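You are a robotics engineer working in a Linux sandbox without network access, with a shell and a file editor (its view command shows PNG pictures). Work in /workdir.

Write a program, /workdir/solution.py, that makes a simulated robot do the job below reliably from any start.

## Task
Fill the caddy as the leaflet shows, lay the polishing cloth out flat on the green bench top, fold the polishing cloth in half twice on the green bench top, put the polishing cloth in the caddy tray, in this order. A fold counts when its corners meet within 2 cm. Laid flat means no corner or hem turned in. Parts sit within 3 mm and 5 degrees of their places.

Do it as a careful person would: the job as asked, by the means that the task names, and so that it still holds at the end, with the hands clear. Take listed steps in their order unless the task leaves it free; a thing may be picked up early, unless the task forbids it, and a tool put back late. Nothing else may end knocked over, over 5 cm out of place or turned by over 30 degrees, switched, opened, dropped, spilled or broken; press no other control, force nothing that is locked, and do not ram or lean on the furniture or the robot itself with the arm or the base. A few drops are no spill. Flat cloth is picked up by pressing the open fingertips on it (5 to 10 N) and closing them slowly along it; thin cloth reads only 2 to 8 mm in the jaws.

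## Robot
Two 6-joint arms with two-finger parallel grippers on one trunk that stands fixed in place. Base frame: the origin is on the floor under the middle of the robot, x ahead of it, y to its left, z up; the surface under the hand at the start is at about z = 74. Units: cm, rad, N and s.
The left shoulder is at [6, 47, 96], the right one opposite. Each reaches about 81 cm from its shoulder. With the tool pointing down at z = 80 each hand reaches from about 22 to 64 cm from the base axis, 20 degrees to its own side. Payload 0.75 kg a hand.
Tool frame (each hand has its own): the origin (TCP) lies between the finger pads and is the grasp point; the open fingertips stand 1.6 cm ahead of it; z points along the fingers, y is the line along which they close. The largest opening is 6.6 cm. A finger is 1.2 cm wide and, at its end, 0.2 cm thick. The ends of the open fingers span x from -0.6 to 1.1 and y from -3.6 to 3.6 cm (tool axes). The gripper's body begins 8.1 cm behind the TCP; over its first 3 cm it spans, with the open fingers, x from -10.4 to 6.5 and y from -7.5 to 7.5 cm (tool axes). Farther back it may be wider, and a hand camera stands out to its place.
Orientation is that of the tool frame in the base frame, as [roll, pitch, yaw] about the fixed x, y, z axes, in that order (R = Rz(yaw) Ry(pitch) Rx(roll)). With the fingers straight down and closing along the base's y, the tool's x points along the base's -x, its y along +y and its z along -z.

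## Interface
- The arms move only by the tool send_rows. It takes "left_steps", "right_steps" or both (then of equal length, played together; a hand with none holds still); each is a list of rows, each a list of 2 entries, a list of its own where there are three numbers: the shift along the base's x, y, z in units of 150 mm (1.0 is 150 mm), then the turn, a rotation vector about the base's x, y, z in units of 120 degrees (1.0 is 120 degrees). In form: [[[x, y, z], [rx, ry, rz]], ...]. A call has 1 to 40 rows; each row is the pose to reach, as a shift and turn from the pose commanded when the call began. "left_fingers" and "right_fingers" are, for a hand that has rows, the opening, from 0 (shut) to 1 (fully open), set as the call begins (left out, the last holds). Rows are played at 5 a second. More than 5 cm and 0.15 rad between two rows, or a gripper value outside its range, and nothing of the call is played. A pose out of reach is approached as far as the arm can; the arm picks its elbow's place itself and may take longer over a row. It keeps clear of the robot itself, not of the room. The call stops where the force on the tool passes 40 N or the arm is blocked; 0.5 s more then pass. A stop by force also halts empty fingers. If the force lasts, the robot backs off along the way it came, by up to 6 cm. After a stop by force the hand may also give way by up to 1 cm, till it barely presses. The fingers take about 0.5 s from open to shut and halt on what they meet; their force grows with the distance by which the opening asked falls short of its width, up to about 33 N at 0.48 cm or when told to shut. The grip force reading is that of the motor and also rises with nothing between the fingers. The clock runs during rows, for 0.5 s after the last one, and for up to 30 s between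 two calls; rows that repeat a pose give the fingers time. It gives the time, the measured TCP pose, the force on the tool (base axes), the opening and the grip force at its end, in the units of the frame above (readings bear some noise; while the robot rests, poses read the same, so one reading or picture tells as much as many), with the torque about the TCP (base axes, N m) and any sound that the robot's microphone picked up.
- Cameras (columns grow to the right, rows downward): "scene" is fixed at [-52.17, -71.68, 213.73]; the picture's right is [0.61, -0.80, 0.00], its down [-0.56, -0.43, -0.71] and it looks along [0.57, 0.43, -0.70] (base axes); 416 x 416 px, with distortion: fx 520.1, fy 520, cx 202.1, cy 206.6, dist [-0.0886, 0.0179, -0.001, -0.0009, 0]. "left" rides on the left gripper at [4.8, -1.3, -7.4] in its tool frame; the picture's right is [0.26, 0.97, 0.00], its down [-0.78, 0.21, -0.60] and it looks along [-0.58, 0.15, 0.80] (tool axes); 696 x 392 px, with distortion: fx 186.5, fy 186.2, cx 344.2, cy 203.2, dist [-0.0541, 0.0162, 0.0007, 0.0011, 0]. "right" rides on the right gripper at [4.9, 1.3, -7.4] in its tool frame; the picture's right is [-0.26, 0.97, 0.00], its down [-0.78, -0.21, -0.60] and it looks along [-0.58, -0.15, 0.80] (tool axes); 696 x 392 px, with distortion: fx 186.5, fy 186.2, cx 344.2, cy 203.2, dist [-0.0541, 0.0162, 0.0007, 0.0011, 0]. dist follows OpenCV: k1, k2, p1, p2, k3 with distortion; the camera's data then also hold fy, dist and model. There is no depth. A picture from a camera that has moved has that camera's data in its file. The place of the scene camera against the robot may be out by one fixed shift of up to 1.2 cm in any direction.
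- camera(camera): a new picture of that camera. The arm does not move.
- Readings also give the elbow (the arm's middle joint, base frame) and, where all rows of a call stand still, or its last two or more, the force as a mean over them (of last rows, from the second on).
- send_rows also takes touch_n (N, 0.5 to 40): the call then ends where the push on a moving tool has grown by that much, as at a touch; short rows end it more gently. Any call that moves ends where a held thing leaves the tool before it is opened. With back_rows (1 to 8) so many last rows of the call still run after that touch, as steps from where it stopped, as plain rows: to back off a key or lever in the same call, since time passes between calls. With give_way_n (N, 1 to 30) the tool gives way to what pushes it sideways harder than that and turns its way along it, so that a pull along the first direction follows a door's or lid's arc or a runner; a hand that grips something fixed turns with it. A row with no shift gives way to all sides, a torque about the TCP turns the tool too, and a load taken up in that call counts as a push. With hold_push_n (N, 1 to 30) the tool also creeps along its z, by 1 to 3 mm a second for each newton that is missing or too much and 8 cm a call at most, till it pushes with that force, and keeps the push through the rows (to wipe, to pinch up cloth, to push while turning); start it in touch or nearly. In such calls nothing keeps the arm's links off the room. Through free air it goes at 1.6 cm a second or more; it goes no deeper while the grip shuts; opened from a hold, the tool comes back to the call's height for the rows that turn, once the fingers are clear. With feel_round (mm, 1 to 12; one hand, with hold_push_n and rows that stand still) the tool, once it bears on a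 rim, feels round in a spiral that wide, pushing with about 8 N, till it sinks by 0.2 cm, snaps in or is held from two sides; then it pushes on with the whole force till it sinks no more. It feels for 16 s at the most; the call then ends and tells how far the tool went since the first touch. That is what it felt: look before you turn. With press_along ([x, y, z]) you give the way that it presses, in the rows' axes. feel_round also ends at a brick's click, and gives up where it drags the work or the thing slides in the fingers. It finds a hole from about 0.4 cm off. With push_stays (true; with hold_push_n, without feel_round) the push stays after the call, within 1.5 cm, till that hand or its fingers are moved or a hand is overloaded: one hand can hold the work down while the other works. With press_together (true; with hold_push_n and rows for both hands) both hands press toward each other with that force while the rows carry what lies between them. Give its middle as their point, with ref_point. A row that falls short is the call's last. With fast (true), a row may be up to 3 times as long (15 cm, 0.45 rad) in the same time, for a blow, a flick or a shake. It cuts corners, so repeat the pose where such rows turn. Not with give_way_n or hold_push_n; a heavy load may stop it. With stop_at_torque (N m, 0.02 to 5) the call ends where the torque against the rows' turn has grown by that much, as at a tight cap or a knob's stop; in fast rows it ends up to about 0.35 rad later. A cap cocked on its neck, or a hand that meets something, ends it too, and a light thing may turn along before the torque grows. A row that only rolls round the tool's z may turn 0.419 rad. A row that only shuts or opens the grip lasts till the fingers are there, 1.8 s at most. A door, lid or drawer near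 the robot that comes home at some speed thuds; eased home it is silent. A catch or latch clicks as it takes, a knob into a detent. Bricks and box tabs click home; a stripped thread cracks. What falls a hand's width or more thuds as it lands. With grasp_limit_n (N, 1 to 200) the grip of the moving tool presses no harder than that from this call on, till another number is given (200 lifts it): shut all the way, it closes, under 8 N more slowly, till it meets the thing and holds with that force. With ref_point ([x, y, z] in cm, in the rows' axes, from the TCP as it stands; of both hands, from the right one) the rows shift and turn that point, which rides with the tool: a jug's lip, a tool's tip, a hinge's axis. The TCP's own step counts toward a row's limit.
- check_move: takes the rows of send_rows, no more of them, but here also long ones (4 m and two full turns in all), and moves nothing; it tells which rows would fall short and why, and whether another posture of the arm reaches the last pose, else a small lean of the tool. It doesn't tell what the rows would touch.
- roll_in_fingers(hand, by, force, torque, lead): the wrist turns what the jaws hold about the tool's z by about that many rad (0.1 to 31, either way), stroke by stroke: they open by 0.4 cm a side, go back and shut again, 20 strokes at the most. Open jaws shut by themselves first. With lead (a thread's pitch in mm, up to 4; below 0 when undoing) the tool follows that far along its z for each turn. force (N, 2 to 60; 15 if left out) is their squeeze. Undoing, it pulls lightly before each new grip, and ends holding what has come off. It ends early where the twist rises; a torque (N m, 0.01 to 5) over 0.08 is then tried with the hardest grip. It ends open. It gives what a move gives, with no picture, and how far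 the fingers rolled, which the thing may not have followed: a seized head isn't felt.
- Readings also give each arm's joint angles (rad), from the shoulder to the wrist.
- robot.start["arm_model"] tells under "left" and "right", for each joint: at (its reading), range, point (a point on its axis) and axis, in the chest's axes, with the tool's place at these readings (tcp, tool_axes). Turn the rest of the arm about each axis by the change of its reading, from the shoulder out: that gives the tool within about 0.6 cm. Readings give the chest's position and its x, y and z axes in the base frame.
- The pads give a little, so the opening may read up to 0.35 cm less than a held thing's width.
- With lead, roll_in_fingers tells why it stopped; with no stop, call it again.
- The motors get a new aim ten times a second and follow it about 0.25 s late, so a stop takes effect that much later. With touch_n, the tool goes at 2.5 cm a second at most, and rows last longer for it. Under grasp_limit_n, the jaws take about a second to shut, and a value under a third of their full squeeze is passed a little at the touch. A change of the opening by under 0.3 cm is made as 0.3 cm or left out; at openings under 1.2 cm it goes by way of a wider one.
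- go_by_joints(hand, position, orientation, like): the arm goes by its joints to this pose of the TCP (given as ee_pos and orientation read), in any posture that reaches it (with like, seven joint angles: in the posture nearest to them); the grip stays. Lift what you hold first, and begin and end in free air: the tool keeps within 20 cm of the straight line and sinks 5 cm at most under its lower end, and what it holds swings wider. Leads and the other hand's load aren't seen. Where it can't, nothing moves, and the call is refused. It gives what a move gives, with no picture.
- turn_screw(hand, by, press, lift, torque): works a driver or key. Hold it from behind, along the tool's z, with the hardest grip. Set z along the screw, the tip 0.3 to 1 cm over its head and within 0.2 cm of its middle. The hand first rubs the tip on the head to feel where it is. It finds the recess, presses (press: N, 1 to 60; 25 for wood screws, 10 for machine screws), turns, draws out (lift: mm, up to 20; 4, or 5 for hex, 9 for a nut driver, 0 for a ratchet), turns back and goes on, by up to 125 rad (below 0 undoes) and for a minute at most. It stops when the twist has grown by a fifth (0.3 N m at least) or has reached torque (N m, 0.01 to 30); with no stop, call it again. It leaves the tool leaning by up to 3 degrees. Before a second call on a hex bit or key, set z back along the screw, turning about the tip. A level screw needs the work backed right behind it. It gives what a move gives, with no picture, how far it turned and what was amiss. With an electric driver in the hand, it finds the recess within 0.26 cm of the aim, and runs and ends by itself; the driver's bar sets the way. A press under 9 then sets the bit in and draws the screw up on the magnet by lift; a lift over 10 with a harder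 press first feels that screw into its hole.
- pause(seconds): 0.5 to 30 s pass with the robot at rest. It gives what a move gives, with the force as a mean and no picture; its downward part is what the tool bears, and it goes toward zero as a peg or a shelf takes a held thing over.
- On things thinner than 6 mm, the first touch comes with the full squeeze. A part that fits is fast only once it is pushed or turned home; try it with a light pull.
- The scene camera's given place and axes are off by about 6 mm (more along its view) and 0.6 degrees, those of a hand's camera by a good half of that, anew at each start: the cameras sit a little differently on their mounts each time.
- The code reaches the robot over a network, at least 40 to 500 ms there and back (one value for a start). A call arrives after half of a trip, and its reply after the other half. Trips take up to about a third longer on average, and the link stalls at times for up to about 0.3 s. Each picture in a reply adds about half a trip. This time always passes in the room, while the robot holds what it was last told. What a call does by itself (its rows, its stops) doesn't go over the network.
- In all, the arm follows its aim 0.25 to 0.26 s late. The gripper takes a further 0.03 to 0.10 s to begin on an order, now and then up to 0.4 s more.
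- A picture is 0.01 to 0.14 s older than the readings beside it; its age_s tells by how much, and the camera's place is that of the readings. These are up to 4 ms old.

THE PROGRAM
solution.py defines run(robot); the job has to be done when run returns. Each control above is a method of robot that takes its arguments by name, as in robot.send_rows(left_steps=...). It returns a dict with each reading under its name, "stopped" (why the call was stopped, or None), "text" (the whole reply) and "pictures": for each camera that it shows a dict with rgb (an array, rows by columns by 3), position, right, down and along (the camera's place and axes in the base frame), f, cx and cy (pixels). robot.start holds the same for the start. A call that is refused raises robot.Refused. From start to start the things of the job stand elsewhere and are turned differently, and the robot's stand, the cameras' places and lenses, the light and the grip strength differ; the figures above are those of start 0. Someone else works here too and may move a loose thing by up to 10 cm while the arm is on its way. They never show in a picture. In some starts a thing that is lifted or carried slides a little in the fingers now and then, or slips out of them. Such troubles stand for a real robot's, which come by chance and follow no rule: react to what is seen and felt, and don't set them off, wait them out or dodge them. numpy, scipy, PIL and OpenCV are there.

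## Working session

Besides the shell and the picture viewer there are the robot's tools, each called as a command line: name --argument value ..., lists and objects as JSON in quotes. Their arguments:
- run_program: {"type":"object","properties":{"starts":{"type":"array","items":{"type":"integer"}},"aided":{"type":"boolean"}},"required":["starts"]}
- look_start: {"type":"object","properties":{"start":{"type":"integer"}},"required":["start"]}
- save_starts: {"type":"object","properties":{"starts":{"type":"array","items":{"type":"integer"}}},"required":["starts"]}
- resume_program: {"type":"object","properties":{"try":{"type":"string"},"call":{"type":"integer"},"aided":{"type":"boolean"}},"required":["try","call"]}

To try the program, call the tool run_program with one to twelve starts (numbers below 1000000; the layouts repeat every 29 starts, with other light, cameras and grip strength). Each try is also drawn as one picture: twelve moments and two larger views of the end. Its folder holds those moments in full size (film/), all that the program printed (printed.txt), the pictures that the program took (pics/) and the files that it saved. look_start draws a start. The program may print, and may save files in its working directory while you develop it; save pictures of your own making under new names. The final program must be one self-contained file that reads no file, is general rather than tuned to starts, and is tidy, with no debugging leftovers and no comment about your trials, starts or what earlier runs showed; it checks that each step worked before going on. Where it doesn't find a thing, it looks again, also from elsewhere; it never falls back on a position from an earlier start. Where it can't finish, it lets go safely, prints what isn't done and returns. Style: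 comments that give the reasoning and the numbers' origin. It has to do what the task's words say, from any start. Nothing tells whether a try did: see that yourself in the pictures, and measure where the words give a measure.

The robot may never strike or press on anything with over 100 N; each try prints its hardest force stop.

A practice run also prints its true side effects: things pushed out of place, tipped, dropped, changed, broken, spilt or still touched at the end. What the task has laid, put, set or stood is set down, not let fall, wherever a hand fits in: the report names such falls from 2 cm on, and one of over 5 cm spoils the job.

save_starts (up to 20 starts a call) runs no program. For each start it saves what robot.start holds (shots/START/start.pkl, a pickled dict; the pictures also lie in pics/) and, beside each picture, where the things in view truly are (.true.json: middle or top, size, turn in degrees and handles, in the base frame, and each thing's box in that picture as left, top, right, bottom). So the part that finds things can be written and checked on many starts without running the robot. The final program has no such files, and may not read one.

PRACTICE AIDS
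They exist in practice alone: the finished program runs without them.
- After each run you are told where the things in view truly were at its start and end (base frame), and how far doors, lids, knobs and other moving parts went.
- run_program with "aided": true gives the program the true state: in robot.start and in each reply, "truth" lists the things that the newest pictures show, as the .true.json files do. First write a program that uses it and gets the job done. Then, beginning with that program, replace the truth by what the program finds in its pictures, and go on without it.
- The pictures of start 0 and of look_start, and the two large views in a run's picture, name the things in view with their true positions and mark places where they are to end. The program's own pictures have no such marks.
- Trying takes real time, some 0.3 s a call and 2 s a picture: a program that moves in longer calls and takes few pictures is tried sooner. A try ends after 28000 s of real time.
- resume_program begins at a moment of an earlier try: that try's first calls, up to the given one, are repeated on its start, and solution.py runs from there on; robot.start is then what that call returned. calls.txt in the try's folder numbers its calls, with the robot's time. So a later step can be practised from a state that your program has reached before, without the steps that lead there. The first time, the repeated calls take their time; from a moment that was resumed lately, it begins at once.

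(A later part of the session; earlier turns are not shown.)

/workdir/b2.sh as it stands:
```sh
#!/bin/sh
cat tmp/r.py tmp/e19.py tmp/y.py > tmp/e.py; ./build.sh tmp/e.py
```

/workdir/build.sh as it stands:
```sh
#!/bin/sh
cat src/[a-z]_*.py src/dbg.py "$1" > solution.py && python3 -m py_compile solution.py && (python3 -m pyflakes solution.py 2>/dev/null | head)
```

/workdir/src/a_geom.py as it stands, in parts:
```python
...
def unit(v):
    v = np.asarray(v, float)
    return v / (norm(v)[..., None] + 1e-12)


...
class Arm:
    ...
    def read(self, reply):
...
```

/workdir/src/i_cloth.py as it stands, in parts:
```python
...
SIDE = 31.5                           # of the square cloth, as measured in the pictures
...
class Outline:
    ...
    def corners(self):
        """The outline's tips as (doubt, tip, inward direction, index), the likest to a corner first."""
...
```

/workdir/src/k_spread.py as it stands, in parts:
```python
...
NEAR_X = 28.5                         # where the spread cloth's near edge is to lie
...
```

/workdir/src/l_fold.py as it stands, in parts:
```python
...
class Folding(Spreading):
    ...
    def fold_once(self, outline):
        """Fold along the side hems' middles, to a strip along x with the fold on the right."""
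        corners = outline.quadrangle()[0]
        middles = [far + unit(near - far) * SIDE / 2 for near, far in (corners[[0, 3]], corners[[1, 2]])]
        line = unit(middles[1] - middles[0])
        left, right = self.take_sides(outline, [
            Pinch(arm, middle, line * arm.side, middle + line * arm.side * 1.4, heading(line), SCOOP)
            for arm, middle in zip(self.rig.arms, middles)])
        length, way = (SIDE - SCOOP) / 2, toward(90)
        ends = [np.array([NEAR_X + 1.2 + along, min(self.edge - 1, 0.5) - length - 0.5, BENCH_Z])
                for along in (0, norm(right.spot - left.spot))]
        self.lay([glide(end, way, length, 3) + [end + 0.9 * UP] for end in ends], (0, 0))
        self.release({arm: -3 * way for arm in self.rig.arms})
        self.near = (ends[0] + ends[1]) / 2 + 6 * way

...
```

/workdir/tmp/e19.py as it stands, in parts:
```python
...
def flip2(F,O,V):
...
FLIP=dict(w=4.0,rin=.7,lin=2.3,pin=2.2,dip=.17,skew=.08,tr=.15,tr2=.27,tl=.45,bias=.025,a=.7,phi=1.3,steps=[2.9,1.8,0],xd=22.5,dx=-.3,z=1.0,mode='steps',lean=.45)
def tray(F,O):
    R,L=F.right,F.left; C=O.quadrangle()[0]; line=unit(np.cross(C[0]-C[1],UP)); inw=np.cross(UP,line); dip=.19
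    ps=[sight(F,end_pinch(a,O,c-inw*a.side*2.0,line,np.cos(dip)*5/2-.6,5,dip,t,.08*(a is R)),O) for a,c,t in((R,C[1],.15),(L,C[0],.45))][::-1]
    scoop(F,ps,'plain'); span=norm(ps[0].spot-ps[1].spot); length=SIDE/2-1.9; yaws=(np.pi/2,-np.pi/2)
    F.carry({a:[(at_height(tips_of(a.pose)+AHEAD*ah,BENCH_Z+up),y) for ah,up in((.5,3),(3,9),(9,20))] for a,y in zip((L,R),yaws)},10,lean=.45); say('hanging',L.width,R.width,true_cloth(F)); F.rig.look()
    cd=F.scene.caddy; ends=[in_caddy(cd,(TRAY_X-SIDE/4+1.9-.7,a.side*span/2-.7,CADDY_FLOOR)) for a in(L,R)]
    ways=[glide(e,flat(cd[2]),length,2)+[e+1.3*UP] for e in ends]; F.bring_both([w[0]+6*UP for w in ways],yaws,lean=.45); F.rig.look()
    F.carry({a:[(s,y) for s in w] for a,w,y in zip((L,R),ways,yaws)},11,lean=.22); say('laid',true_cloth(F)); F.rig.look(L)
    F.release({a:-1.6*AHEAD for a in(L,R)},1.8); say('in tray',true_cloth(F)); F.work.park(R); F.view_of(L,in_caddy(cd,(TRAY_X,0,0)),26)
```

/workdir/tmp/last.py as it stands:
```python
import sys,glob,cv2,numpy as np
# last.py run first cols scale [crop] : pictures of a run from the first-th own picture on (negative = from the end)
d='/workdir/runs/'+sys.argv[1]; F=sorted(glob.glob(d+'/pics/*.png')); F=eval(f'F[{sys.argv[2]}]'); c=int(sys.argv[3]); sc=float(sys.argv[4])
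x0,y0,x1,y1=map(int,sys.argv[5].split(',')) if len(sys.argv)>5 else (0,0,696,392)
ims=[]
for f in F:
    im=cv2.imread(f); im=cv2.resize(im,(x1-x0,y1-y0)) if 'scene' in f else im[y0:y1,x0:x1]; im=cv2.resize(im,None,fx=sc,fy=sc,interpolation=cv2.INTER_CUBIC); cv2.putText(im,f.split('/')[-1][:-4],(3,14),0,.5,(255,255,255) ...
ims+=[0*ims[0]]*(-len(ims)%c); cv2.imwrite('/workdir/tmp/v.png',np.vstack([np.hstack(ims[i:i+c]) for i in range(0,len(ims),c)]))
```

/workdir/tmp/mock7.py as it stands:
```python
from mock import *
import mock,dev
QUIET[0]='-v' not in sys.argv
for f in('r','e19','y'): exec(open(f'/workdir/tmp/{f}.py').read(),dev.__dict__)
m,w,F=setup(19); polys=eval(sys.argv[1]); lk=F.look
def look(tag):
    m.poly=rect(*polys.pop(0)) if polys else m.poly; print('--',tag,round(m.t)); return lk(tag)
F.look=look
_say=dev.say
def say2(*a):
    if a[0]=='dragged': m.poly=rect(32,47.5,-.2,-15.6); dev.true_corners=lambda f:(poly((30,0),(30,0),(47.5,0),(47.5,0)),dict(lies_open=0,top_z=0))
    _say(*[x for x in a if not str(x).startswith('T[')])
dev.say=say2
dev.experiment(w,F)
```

```bash
cd /workdir
cat > tmp/y.py <<'E'
def experiment(w,F):
    O=F.look('flat'); F.fold_once(O); O=F.look('fold1')
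    flip2(F,O,FLIP); O=F.look('fold2'); tray(F,O)
E
sed -i "s/scoop(F,ps,'plain'); span/scoop(F,ps,'shove'); span/" tmp/e19.py; ./b2.sh
```

```text
(no output)
```

resume_program --try "026_start482" --call 117 --aided true

```text
start 482: the program ran to its end; ended at 355 s after 33 calls; force stops 0; side effects: none; picture: runs/031_start482/film.png
truly, at the start (base frame, cm): lemon oil bottle middle [50.4, 42.7, 79.9], turned 168.0 degrees; paste wax jar middle [51.6, 35.4, 78.2], turned -148.0 degrees; nut lubricant stick middle [36.6, 48.6, 75.0], turned -3.0 degrees; lacquer gloss bottle middle [57.1, 50.9, 75.6], turned 176.0 degrees; string cleaner bottle middle [66.1, 36.6, 76.6], turned 118.0 degrees; polishing cloth middle [43.0, -33.9, 76.1], its own corners [[38.2, -29.5, 74.1], [34.2, -37.4, 74.4], [49.4, -34.6, 74.1], [48.4, -23.7, 74.1]], 21% lying open; green bench top top [64.8, -1.5, 74.0], turned 90.0 degrees; caddy tray top [40.3, 19.0, 74.6], turned -90.0 degrees; care caddy middle [44.3, 19.0, 75.6], turned -90.0 degrees; brown work board middle [45.9, 38.4, 74.6], turned -94.0 degrees; caddy leaflet middle [78.0, 25.5, 87.3], turned -92.0 degrees
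truly, at the end (base frame, cm): lemon oil bottle middle [50.4, 42.7, 79.9], turned 168.0 degrees; paste wax jar middle [51.6, 35.4, 78.2], turned -148.0 degrees; nut lubricant stick middle [36.6, 48.6, 75.0], turned -3.0 degrees; lacquer gloss bottle middle [57.1, 50.9, 75.6], turned 176.0 degrees; string cleaner bottle middle [66.1, 36.6, 76.6], turned 118.0 degrees; polishing cloth middle [43.0, -7.8, 74.2], its own corners [[58.9, -0.9, 74.7], [27.7, 0.7, 74.2], [27.1, -1.2, 74.2], [58.6, -0.8, 74.6]], 50% lying open; green bench top top [64.8, -1.5, 74.0], turned 90.0 degrees; brown work board middle [45.9, 38.4, 74.6], turned -94.0 degrees
EXC pinch(L,O,C[0]-inw*V['lin'],line,V['pin']-w/2,w,0,V['tl']),O)
  File "solution.py", line 2660, in sight
    assert np.isfinite(F.rate(p)),'rate'
           ~~~~~~~~~~~^^^^^^^^^^^
AssertionError: rate
```

```bash
cd /workdir; head -20 runs/031_start482/log.txt | cut -c1-230; python3 tmp/last.py 031_start482 "-3:" 3 1.0
```

```text
LOOK flat 9 297.3 3 1.0 [31.76, 31.47, 31.4, 30.81] 0.38 T[[60.4,-27.2,0.1],[59.8,3.6,0.3],[28.6,3.6,0.1],[28.8,-27.9,0.1]] open 0.98 top 75.0
  sighted right 11 [0.2, -0.2] [0.8, -0.2] -0.4 [0.9300000071525574, 0.949999988079071] [43.99, -26.43, 74.2] 0.0
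  sighted left 13 [0.4, 0.0] [0.8, -0.2] 0.0 [0.9300000071525574, 0.9399999976158142] [43.83, 1.91, 74.2] 8.02
   level [-0.69, 0.53]
   level [-0.03, 0.41]
   level [-0.03, 0.3]
   level [-0.03, 0.12]
  pressed [[[0.04, -0.19, 0.11], 9.9], [[0.17, -0.07, 0.16], 9.3]]
  shut [[[0.2, -0.24, 0.11], 0.7, 3.9], [[0.13, -0.02, 0.15], 0.3, 7.4]]
  up [0.22, 0.26] 326.7 T[[58.3,-27.4,0.1],[58.1,3.8,0.3],[30.5,3.6,0.1],[30.7,-27.9,0.1]] open 0.88 top 76.9
  hang 333.1 [0.0, 0.0] 28.73 T[[59.2,4.6,2.0],[27.8,4.0,2.4],[27.6,3.5,2.9],[59.0,4.4,1.5]] open 0.1 top 92.1
  laid T[[58.7,0.9,0.8],[27.5,1.0,0.2],[27.0,-1.1,0.2],[58.6,0.6,0.6]] open 0.47 top 76.9
LOOK fold1 33 355.0 2 0.5 [31.87, 14.93, 31.5, 15.51] 0.62 T[[59.0,-0.0,0.7],[27.8,1.2,0.2],[27.2,-0.7,0.2],[58.7,0.1,0.6]] open 0.5 top 75.5
  q [1.07, 0.69, 1.67, 0.54, 0.44, 2.15] [1.07, 0.56, 1.66, 0.43, 0.56, 2.28] [[29.01, -1.37, 74.2], [25.01, -1.22, 74.2]]
Traceback (most recent call last):
  File "solution.py", line 2582, in run
    try: main(spy)
         ~~~~^^^^^
  File "solution.py", line 2649, in main
    experiment(w,F)
```

```bash
cd /workdir; python3 - <<'E'
import cv2,numpy as np,glob
ims=[]
for r in('029','030','031'):
    fs=sorted(glob.glob(f'/workdir/runs/{r}_start482/pics/*.png')); fs=[f for f in fs if 172<int(f.split('/')[-1][:3])<186]; print([f.split('/')[-1] for f in fs])
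    sc=[f for f in fs if 'scene' in f][0]; rs=[f for f in fs if 'right' in f][:2]
    row=[cv2.resize(cv2.imread(sc)[110:230,130:270],(560,480),interpolation=cv2.INTER_CUBIC)]+[cv2.resize(cv2.imread(f)[60:240,240:450],(560,480),interpolation=cv2.INTER_CUBIC) for f in rs]
    ims.append(np.hstack(row))
cv2.imwrite('/workdir/tmp/v.png',np.vstack(ims))
E
for r in runs/026_start4*; do grep -B3 "LOOK fold1" $r/log.txt | grep -E "hang|LOOK" | sed -E 's/.*T\[/[/; s/ open.*//' | tr '\n' ' '; echo; done
```

```text
['174_scene.png', '182_right.png', '184_right.png']
['174_scene.png', '182_right.png', '184_right.png']
['174_scene.png', '182_right.png', '184_right.png']
[[26.4,3.2,3.8],[57.4,3.1,2.3],[58.7,3.2,2.6],[26.9,3.0,3.5]] [[26.5,1.6,0.2],[58.0,0.3,0.1],[58.7,-0.3,0.1],[27.1,1.4,0.1]] 
[[58.1,4.7,2.5],[27.4,4.9,4.0],[26.2,3.2,3.9],[57.6,3.7,1.3]] [[59.0,-1.6,0.2],[28.1,0.6,0.8],[27.2,-0.3,0.4],[58.8,-1.0,0.1]] 
[[57.5,3.6,1.7],[26.2,3.8,2.9],[26.0,3.4,3.2],[57.3,3.4,1.2]] [[57.2,-0.2,0.9],[26.1,1.5,0.3],[25.8,-0.1,0.3],[57.3,-0.4,0.6]] 
[[58.5,4.7,3.2],[28.6,5.0,4.1],[27.0,2.7,3.0],[58.5,1.9,1.8]] [[58.2,-0.2,0.9],[28.3,0.2,1.6],[27.0,0.9,0.1],[58.7,0.0,0.1]] 
[[26.7,1.5,3.3],[26.4,-0.6,3.3],[57.8,0.3,2.0],[57.7,2.2,2.3]] [[27.4,-2.6,0.1],[26.5,-4.3,0.1],[58.2,-4.1,0.1],[58.6,-4.4,0.4]] 
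[[26.0,3.7,3.5],[57.6,1.6,1.8],[58.2,3.8,2.5],[27.2,5.7,3.9]] [[26.5,-0.3,0.1],[58.4,-0.9,0.1],[58.6,-1.0,0.2],[27.5,0.9,1.8]] 


[[58.3,3.3,2.3],[26.7,2.8,3.8],[26.6,4.0,3.6],[57.9,5.5,2.2]] [[58.3,0.4,0.1],[26.7,0.7,0.1],[26.8,1.7,0.1],[58.1,0.6,0.2]] 
[[26.5,3.7,3.3],[26.8,4.3,3.3],[58.0,5.5,2.6],[58.0,3.7,1.8]] [[26.9,0.1,0.3],[27.3,1.0,0.3],[58.4,-0.0,0.9],[58.7,0.3,0.1]] 
[[26.9,5.1,3.8],[57.3,4.5,1.8],[58.1,3.2,1.9],[27.1,2.2,4.2]] [[26.8,1.1,1.8],[57.6,0.2,0.5],[58.2,-0.2,0.6],[26.9,0.3,0.1]] 
[[57.8,1.0,2.0],[26.2,0.3,3.2],[26.5,2.2,3.6],[57.0,1.1,1.9]] [[57.2,-2.6,0.1],[25.8,-1.7,0.1],[26.1,-1.4,0.6],[57.0,-2.4,0.2]] 
```

View /workdir/tmp/v.png

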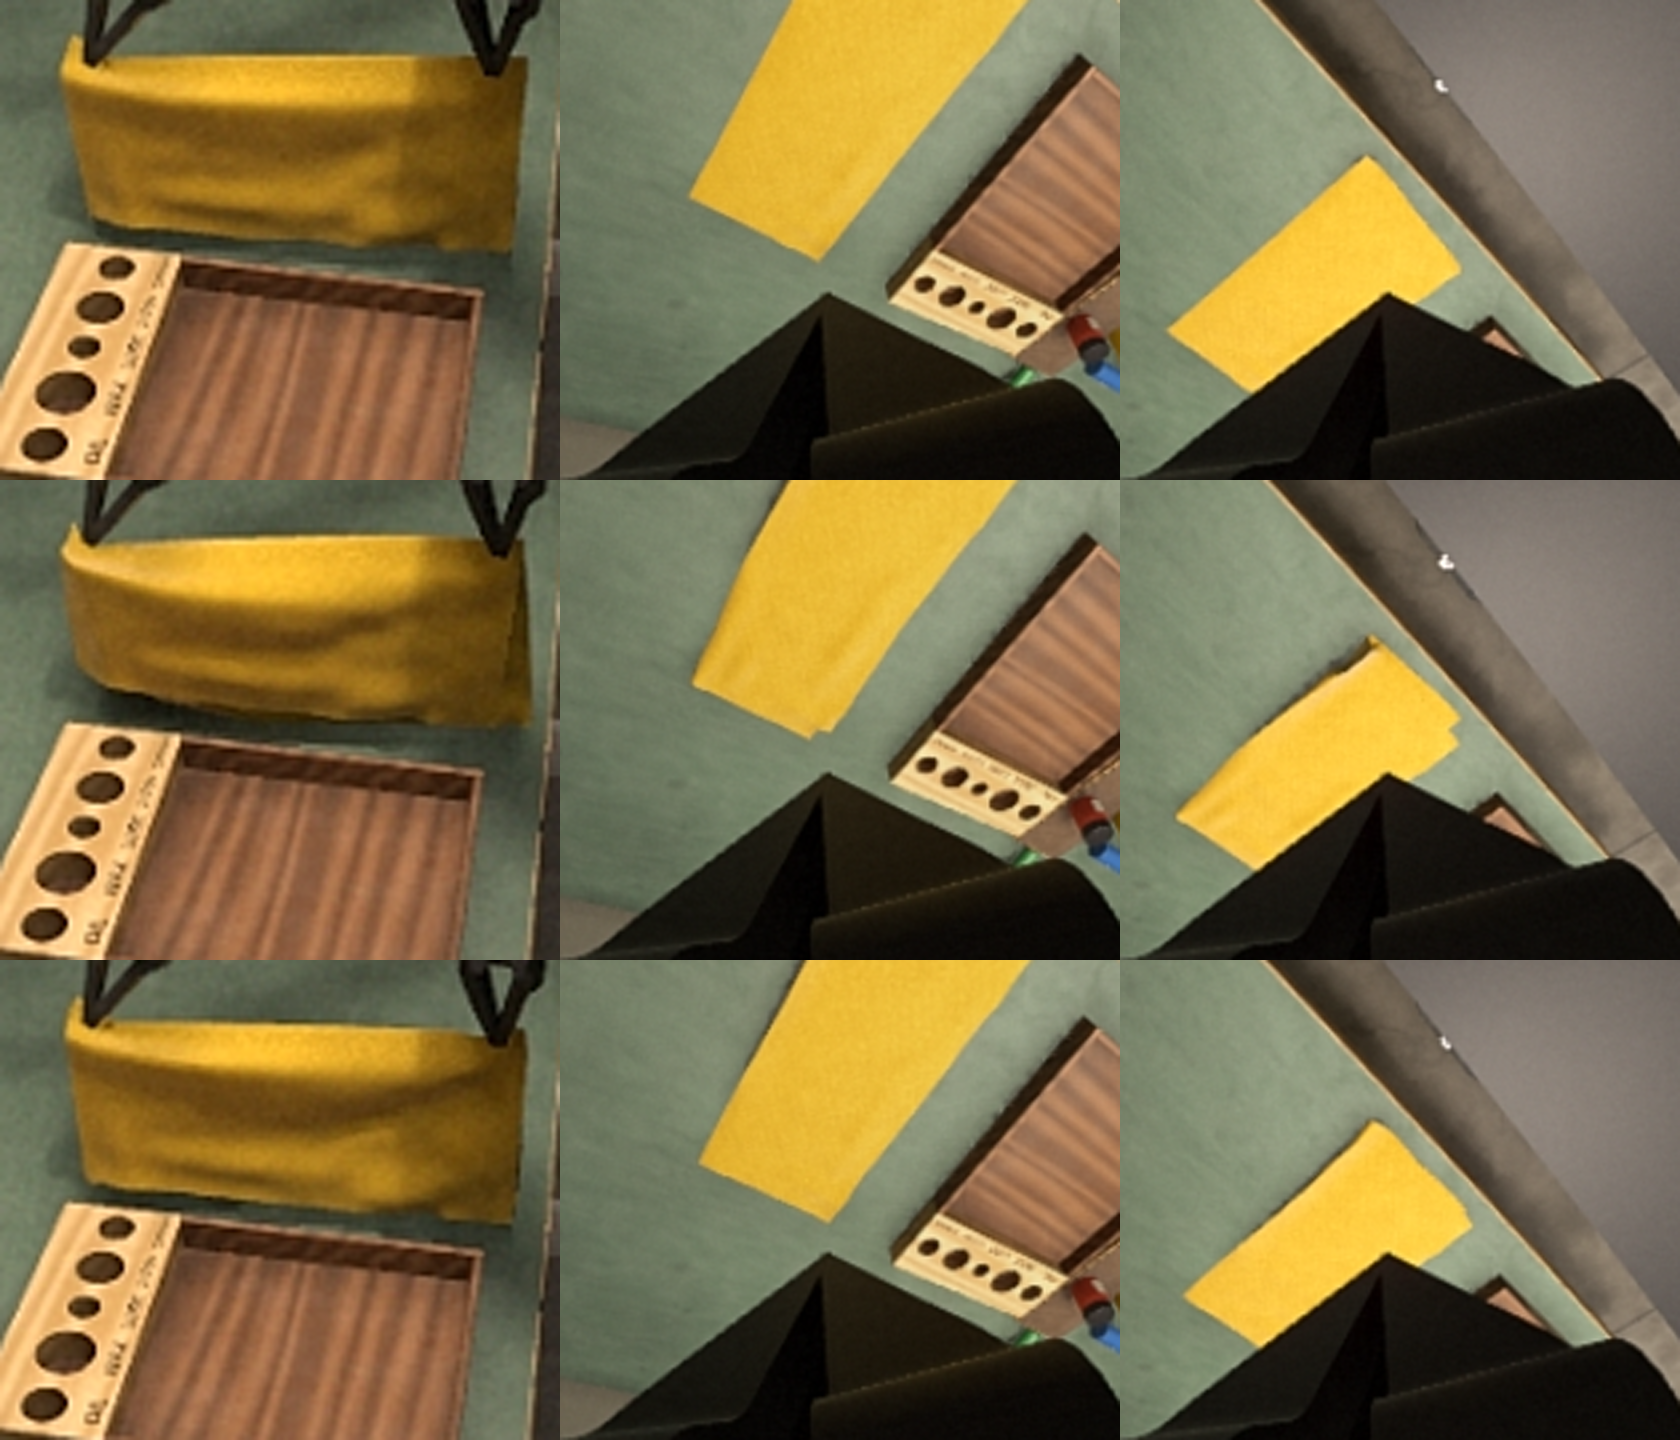

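```bash
cd /workdir
python3 - <<'E'
s=open('src/l_fold.py').read()
s=s.replace("middles = [far + unit(near - far) * SIDE / 2 for near, far in (corners[[0, 3]], corners[[1, 2]])]","middles = [far + unit(near - far) * (SIDE / 2 - less) for (near, far), less in ((corners[[0, 3]], 0.45), (corners[[1, 2]], 0))]")
s=s.replace("NEAR_X + 1.2 + along","NEAR_X + 3.0 + along")
open('src/l_fold.py','w').write(s)
E
./b2.sh; cd tmp;  python3 mock7.py "[(28.6,60,3.6,-27.8),(29.3,60.8,.8,-14.6),(31,47,-1,-16.5)]" -v 2>&1 | cut -c1-170 | uniq | grep -v "gap left 0.[5-9]" | grep -E "MOCK|TRIAL|Error|hang"
```

```text
  hang 41.9 [0.0, 0.0] 28.47
  MOCK hands 1.0 [ 33.07 -11.31  84.51]
hanging 0.2 0.2
  hang 154.8 [90.0, -90.0] 11.42
  MOCK hands 1.8 [33.38 12.07 77.39]
  MOCK hands 1.8 [33.36 24.23 77.46]
  MOCK hands 1.8 [33.38 12.07 77.39]
  MOCK hands 1.6 [31.81 12.14 79.93]
```

resume_program --try "026_start482" --call 117 --aided true

```text
start 482: the program ran to its end; ended at 479 s after 98 calls; force stops 0; side effects: none; picture: runs/032_start482/film.png
truly, at the start (base frame, cm): lemon oil bottle middle [50.4, 42.7, 79.9], turned 168.0 degrees; paste wax jar middle [51.6, 35.4, 78.2], turned -148.0 degrees; nut lubricant stick middle [36.6, 48.6, 75.0], turned -3.0 degrees; lacquer gloss bottle middle [57.1, 50.9, 75.6], turned 176.0 degrees; string cleaner bottle middle [66.1, 36.6, 76.6], turned 118.0 degrees; polishing cloth middle [43.0, -33.9, 76.1], its own corners [[38.2, -29.5, 74.1], [34.2, -37.4, 74.4], [49.4, -34.6, 74.1], [48.4, -23.7, 74.1]], 21% lying open; green bench top top [64.8, -1.5, 74.0], turned 90.0 degrees; caddy tray top [40.3, 19.0, 74.6], turned -90.0 degrees; care caddy middle [44.3, 19.0, 75.6], turned -90.0 degrees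; brown work board middle [45.9, 38.4, 74.6], turned -94.0 degrees; caddy leaflet middle [78.0, 25.5, 87.3], turned -92.0 degrees
truly, at the end (base frame, cm): lemon oil bottle middle [50.4, 42.7, 79.9], turned 168.0 degrees; paste wax jar middle [51.6, 35.4, 78.2], turned -148.0 degrees; nut lubricant stick middle [36.6, 48.6, 75.0], turned -3.0 degrees; lacquer gloss bottle middle [57.1, 50.9, 75.6], turned 176.0 degrees; string cleaner bottle middle [66.1, 36.6, 76.6], turned 118.0 degrees; polishing cloth middle [37.2, 16.9, 75.4], its own corners [[46.0, 22.4, 74.7], [46.8, 21.3, 75.3], [44.6, 23.5, 76.3], [44.3, 20.7, 74.7]], 24% lying open; green bench top top [64.8, -1.5, 74.0], turned 90.0 degrees; caddy tray top [40.3, 19.0, 74.6], turned -90.0 degrees; care caddy middle [44.3, 19.0, 75.6], turned -90.0 degrees; folded red t-shirt middle [46.2, -64.4, 76.9], turned -89.0 degrees; folded red t-shirt middle [47.9, -63.9, 74.9], turned -91.0 degrees; brown work board middle [45.9, 38.4, 74.6], turned -94.0 degrees; caddy leaflet middle [78.0, 25.5, 87.3], turned -92.0 degrees
```

```bash
cd /workdir; grep -v "level\|  q " runs/032_start482/log.txt | cut -c1-230; python3 tmp/last.py 032_start482 "-20:" 5 0.95 140,0,560,330
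```

```text
LOOK flat 9 297.2 3 1.0 [31.59, 31.32, 31.55, 31.05] 0.47 T[[60.4,-27.2,0.1],[59.8,3.6,0.3],[28.6,3.6,0.1],[28.8,-27.9,0.1]] open 0.98 top 75.0
  sighted right 11 [0.4, -0.4] [0.8, 0.0] -0.2 [0.9399999976158142, 0.949999988079071] [44.12, -26.43, 74.2] 0.0
  sighted left 13 [0.4, 0.2] [0.8, 0.0] 0.0 [0.9300000071525574, 0.9300000071525574] [44.21, 1.95, 74.2] 8.02
  pressed [[[0.15, -0.12, 0.1], 13.1], [[0.11, -0.09, 0.16], 11.9]]
  shut [[[0.32, -0.36, 0.16], 0.22, 19.9], [[0.19, -0.02, 0.16], 0.26, 9.1]]
  up [0.22, 0.26] 323.1 T[[58.8,-26.7,0.1],[55.3,4.4,0.3],[30.5,3.5,0.1],[31.1,-28.0,0.1]] open 0.86 top 76.7
  hang 329.5 [0.0, 0.0] 28.58 T[[60.0,3.4,1.8],[29.0,4.0,4.1],[28.8,3.9,3.4],[60.2,3.2,1.3]] open 0.12 top 92.4
  laid T[[60.8,0.9,0.6],[29.6,-1.6,0.7],[29.7,0.1,0.5],[61.1,0.4,0.6]] open 0.47 top 77.4
LOOK fold1 30 351.7 2 0.5 [31.81, 14.92, 31.38, 15.97] 0.9 T[[60.5,-0.2,0.7],[29.2,-0.9,0.8],[29.3,0.5,0.5],[60.7,-0.6,0.6]] open 0.51 top 75.8
  sight left [0.4, 0.2] 0.9800000190734863 [28.85, -1.91, 74.2] 25.78
  sight right [0.4, -0.6] 0.9300000071525574 [29.8, -12.75, 74.2] 8.59
pinned [-4.0, 4.7, 9.2] [0.46, -1.04, 0.33] T[[60.5,-0.2,0.7],[29.6,-1.5,0.4],[29.6,0.1,0.8],[60.7,-0.6,0.6]] open 0.51 top 75.8
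  down [[-0.62, 0.15, 4.51, 9.2]]
  step [[-0.41, 0.12, 3.55, 17.4]]
  step [[-0.43, 0.15, 2.52, 3.7]]
  step [[0.56, 0.14, 1.52, 13.5]]
  shut steps [[1.21, 0.28, 0.3, 9.0]] 383.8
peeled 11.33 [3.12, -6.95, 7.62] 0.22 [-2.3, 4.3, 8.8] 2.65 T[[60.2,-0.3,0.6],[29.8,-1.6,0.6],[29.5,-0.1,0.7],[60.6,-0.7,0.7]] open 0.45 top 82.3
  step 2.81 0.0 [-1.6, -0.04, 0.52] 390.1 T[[60.2,-0.3,0.6],[29.5,-1.7,0.6],[29.3,-0.2,0.7],[60.6,-0.7,0.6]] open 0.45 top 82.3
  step 1.78 0.0 [-1.2, -0.1, 0.57] 391.6 T[[60.2,-0.3,0.6],[30.1,-1.5,1.5],[29.3,-0.2,0.8],[60.5,-0.7,0.7]] open 0.45 top 82.3
  step 0.26 19.9 [-0.95, -0.09, 0.59] 393.3 T[[59.6,-0.0,0.5],[31.0,-1.4,2.1],[31.1,-0.3,1.6],[60.4,-0.7,0.7]] open 0.44 top 82.3
lifted 0.26 0.22 T[[59.6,-0.0,0.5],[32.6,-1.4,6.4],[32.6,-0.3,6.0],[60.4,-0.7,0.7]] open 0.45 top 81.7
dragged T[[47.7,1.6,0.5],[22.6,-1.5,12.2],[22.7,-0.5,11.8],[48.5,0.9,0.7]] open 0.43 top 86.9
apex T[[47.6,1.6,0.5],[31.7,-1.9,12.6],[31.6,-1.0,12.3],[48.5,0.9,0.7]] open 0.33 top 87.0
far [48.92, 0.82, 74.0] [49.66, -14.87, 74.1]
laid [46.42, -1.48, 74.0] [46.19, -1.69, 74.91] T[[47.9,1.5,0.4],[45.7,-0.4,2.6],[45.7,0.6,2.2],[48.6,1.0,0.5]] open 0.26 top 77.0
released T[[48.8,1.5,0.5],[51.4,0.2,0.5],[49.6,1.2,1.8],[49.2,1.2,0.4]] open 0.26 top 75.9
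LOOK fold2 76 426.6 1 0.26 [16.68, 15.94, 14.78, 16.03] 1.16 T[[48.8,1.5,0.5],[51.4,0.2,0.5],[49.6,1.2,1.8],[49.2,1.2,0.4]] open 0.26 top 75.9
  sight right [0.2, -0.4] 0.9100000262260437 [36.82, -12.78, 74.2] 8.59
  sight left [0.2, 0.0] 0.9599999785423279 [36.05, -0.86, 74.2] 25.78
  down [[-0.45, 0.12, 5.0, 11.7], [-0.49, 0.18, 5.03, 11.9]]
  shoved [[0.08, 0.13, 5.0, 6.7], [1.19, 0.29, 4.96, 1.6]]
  shut shove [[2.7, 0.49, 0.81, 9.4], [3.65, 0.85, 0.85, 9.1]] 446.9
hanging 0.7 0.78 T[[48.0,-2.5,5.3],[50.7,-2.6,5.0],[50.2,-0.0,7.8],[47.6,-3.1,4.6]] open 0.08 top 95.2
  hang 455.8 [90.0, -90.0] 12.34 T[[49.5,24.8,9.0],[52.0,25.2,8.8],[52.1,27.1,12.1],[48.9,23.9,8.1]] open 0.09 top 98.2
laid T[[45.7,23.2,0.7],[46.6,22.1,1.3],[44.3,24.5,2.3],[44.2,21.5,0.7]] open 0.2 top 80.4
in tray T[[45.8,23.1,0.7],[46.7,22.0,1.3],[44.4,24.2,2.3],[44.2,21.4,0.7]] open 0.24 top 78.6
```

View /workdir/tmp/v.png

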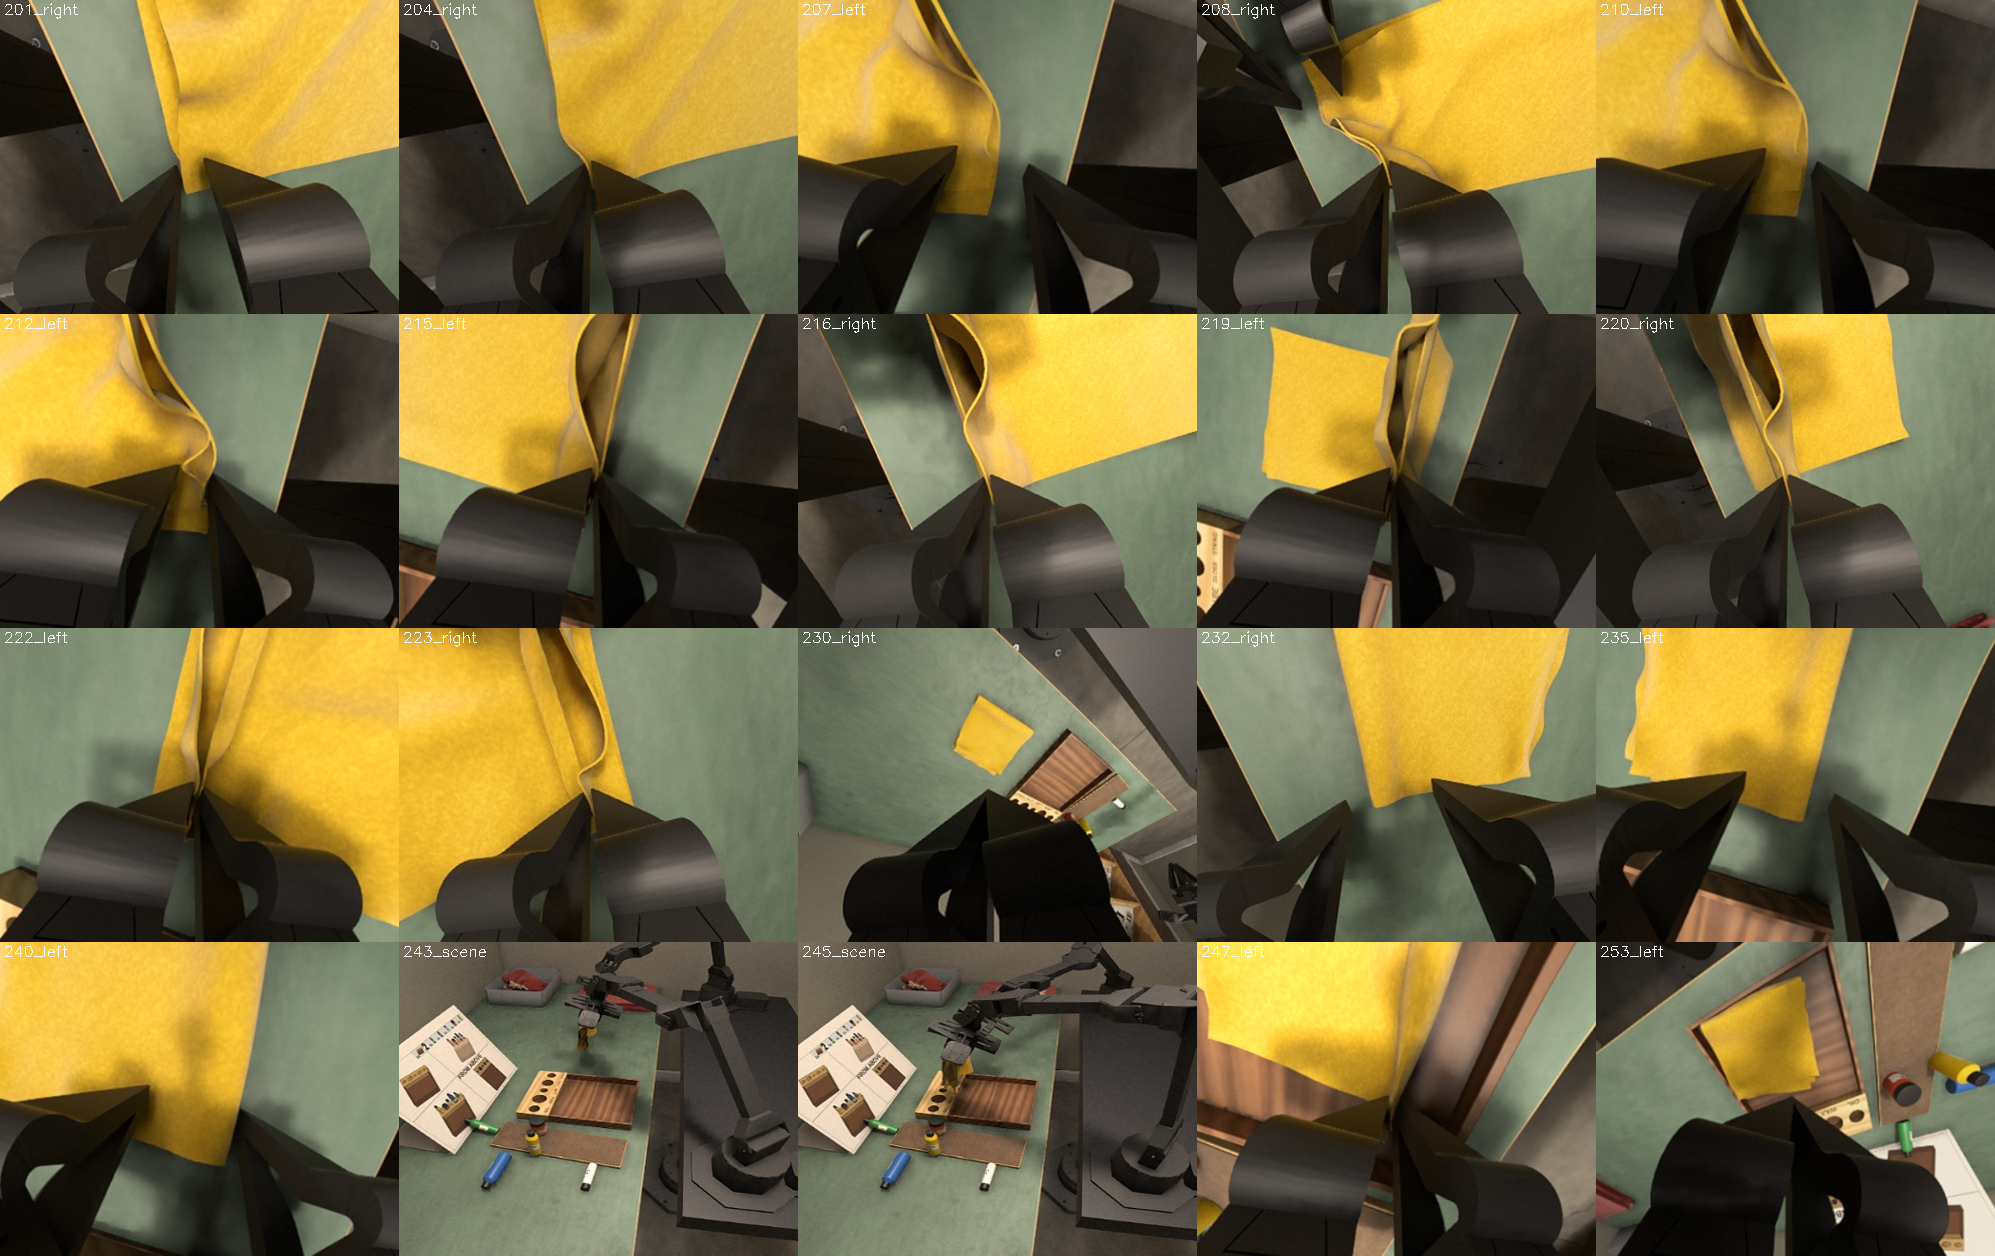

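```bash
cd /workdir
cp src/l_fold.py old/l_fold_v7.py; cp src/j_hands.py old/j_hands_v7.py; cp src/k_spread.py old/k_spread_v7.py; cat tmp/e18.py tmp/x.py tmp/mock6.py tmp/e7.py; sed -n 1,60p src/h_fill.py; grep -n "TRAY_X\|BLOCK_X\|CADDY_HALF =\|CADDY_WALL\b.*=" src/c_caddy.py | head
```

```text
def seat(w):
    for b in w.scene.bottles: b.base,b.axis,b.seated=w.scene.hole(b),UP,True
def main(robot):
    w=quick(robot); seat(w); F=Folding(w); LIMIT[0]=520
    try: O=F.spread(F.look('heap'))
    except Abort: return
    say('FLAT',robot.n,robot.t); F.fold_once(O); O=F.look('fold1')
    if not .42*SIDE**2<O.area<.6*SIDE**2: return
    F.fold_again(O); O=F.look('fold2')
    if O.area>.36*SIDE**2: return
    F.put_in_tray(O); w.park(w.right)
    F.view_of(F.left,[40,w.scene.caddy[1],74],26); say('END',robot.n,robot.t,true_cloth(F))
import os
START=int(os.getcwd().split('start')[-1].split('_')[0]) if 'start' in os.getcwd() else 0
D=np.radians
def quick(robot):
    """calibration only"""
    w=Workplace(robot); place=w.find_caddy(); w.scene=Scene(w.rig.arms,place); c=Calibration(w.rig.arms,place)
    w.calibrate(w.left,c); w.park(w.left); w.calibrate(w.right,c); w.scene.front=24.8
    pickle.dump(([(a.offsets,a.mount) for a in w.rig.arms],w.scene.caddy,None,None,24.8),open('cal.pkl','wb'))
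    return w
def corners(w,tag=''):
    r=w.rig.robot; t=r.truth('polishing'); c=r.truth('care caddy')['centre']
    C=in_caddy(w.scene.caddy,np.array(t['own_corners'])-[c[0],c[1],74]); say('  T',tag,r.n,round(r.t),C.round(1).tolist(),t['lies_open'],t['top_z']); return C,t
Z=[[[0,0,0],[0,0,0]]]
from mock import *
import mock, dev
src=open('/workdir/tmp/mock5.py').read(); exec(src[src.index('class M2'):src.index('for cy in map')])
for cy in map(int,[a for a in sys.argv[1:] if a[0]!='-']):
    print('=====',cy); m,w,F=setup(cy); e=F.edge
    def tri(*a): m.poly=poly((29,e-1),(29,e-41),(52,e-21))
    hooked(m,F,'lay_triangle',tri)
    def nxt(*a):
        if len(m.hang)>1: m.hang=m.hang[1:]
    hooked(m,F,'pass_on',nxt)
    for k,hang in enumerate(([37],[28,41])[:3*ALL]):
        m.hang=hang; m.poly=poly((47,cy-42),(40,cy-49),(38,cy-58),(50,cy-63),(56,cy-53),(53,cy-48))
        if k:
            tt=F.take_tip; n=[0]
            def take_tip(arm,h,z):
                n[0]+=1
                if n[0] in(1,2,4,5): F.go_round(arm,0); return False
                return tt(arm,h,z)
            F.take_tip=take_tip; tk=F.take
            def take(*a):
                p=tk(*a); F.right.width=.35; return p
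            F.take=take
        stage('open_out'); t=time.time(); O=F.look('x'); F.open_out(O); print('cpu',time.time()-t)
        if k: F.take=tk
    m.hang=None
    for v in['flat','turn'][:4*ALL]:
      for P in (poly((29,e-1),(29,e-32.5),(55,e-30),(55,e-3)),poly((35,e-5),(29.1,e-36),(55,e-37),(55,e-8)),poly((30,e+1),(37,e-29.5),(55,e-30),(55,e-1)))+((poly((34,e-1),(28,e-7),(24,e-32),(55,e-32),(55,e-2)),poly((30,e-12),(30,e-31),(55,e-32),(55,e-8))) if v=='turn' else ()):
        stage(v); m.poly=P; O=F.look('a')
        try: (F.turn_round if v=='turn' else F.lay_flat)(O,F.near_corners(O))
        except Trouble as t: print('TROUBLE',t); F.let_go()
    stage('fold1'); m.poly=rect(28.5,60,e,e-31.5); O=F.look('f'); F.fold_once(O); y=min(e-1,.5)
    for x,dy in((27,0),(28.5,-1.5)):
        stage('fold2'); m.poly=rect(x,x+31.5,y+dy,y+dy-15.3); O=F.look('1'); F.fold_again(O)
    for x in(30.5,32):
        stage('tray'); m.poly=rect(x,x+15.5,y,y-15.3); O=F.look('2'); F.put_in_tray(O); stage('end')
    if ALL:
      for arm in F.rig.arms:
        stage('let_go'); F.work.park(F.left); F.work.park(F.right); F.work.go(arm,(np.array([30,arm.side*3,100.]),tool(arm.bearing([30,0,0]),.3)),opening=.2); F.let_go()
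def main(robot):
    import os; say(os.getcwd())
    w=Workplace(robot); w.get_acquainted(); say('acq',robot.t,w.scene.caddy,[b.name for b in w.scene.known()])
    pickle.dump(([(a.offsets,a.mount) for a in w.rig.arms],w.scene.caddy,w.scene.board,w.scene.leaflet,w.scene.front),open('cal.pkl','wb'))
    Filling(w).run(); w.park(w.left); say('done',robot.t); print('done',robot.t,NTROUBLE[0])


# ---------------------------------------------------------------- filling the caddy

class Filling:
    """The left hand puts each bottle into its hole."""

    def __init__(self, work):
        self.work, self.rig, self.scene, self.arm = work, work.rig, work.scene, work.left
        self.planner = Planner(self.arm, self.scene)

    def run(self):
        mishaps = 0
        while mishaps < 10:
            todo = [b for b in self.scene.known() if not b.seated]
            bottle, plan = self.planner.next_move(todo)
            say("PLAN", bottle and (bottle.name, plan[0], plan[1][0], plan[2][0], np.array(plan[1][1])), self.rig.robot.t)
            if bottle and bottle.detours < 6:
                try:
                    self.transfer(bottle, *plan)
                    continue
                except Trouble as trouble:
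                    say("TROUBLE", trouble); abort_check()
                    mishaps += 1
                    self.free_hand(bottle)
            elif self.all_seated():
                return
            else:
                mishaps += 4
            self.work.look_again()
        raise Trouble("not in the caddy: " + ", ".join(b.name for b in self.scene.bottles if not b.seated))

    def all_seated(self):
        """Whether two new views show all the bottles upright and down in their holes."""
        if all(bottle.seated for bottle in self.scene.bottles):
            views = list(self.work.views(self.arm, [((10, 0), 22, 25, 35, 0), ((10, 0), 22, 0, 30, 40)]))
            for bottle in self.scene.bottles:
                bottle.seated = bottle.sits_in_hole(views)
        return all(bottle.seated for bottle in self.scene.bottles)

    def transfer(self, bottle, kind, pick, put):
        self.take(bottle, *pick[1:])
        if kind == "hole":
            self.insert(bottle, put[1])
        else:
            bottle.detours += 1
            self.set_down(bottle, put[1], *put[3:])
        self.let_go(bottle, put[2])
        if kind == "hole":
            bottle.seated = True

    def step(self, *poses, **options):
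        stopped = self.rig.move(self.arm, *poses, **options)
        if stopped:
            raise Trouble(f"the hand was stopped: {stopped}")

    def holds(self, bottle):
        """The pads give, so the opening reads up to 0.35 cm less than the bottle's width."""
        return self.arm.grip > 5 and -0.5 < self.arm.width - 2 * bottle.radius < 0.25

7:CADDY_HALF = np.array([15.0, 11.0])
8:CADDY_TOP, CADDY_FLOOR, CADDY_WALL = 3.2, 0.6, 0.7
9:BLOCK_X, HOLE_X, TRAY_X = 6.44, 10.72, -4.0
29:    low = (np.array([BLOCK_X, -CADDY_HALF[1], 0]) - eye) / way
48:        return (2.0 * ((outside < 0) & (x > BLOCK_X) & ~hole), (outside < 0) & (x < BLOCK_X),
72:    line([BLOCK_X, 1 - y, top], [BLOCK_X, y - 1, top], [-1, 0, 0], 0)
74:        line([BLOCK_X, y * side, top], [x, y * side, top], [0, side, 0], 0)
76:        line([-x, y * side, z], [BLOCK_X, y * side, z], [0, side, 0], 2)
```

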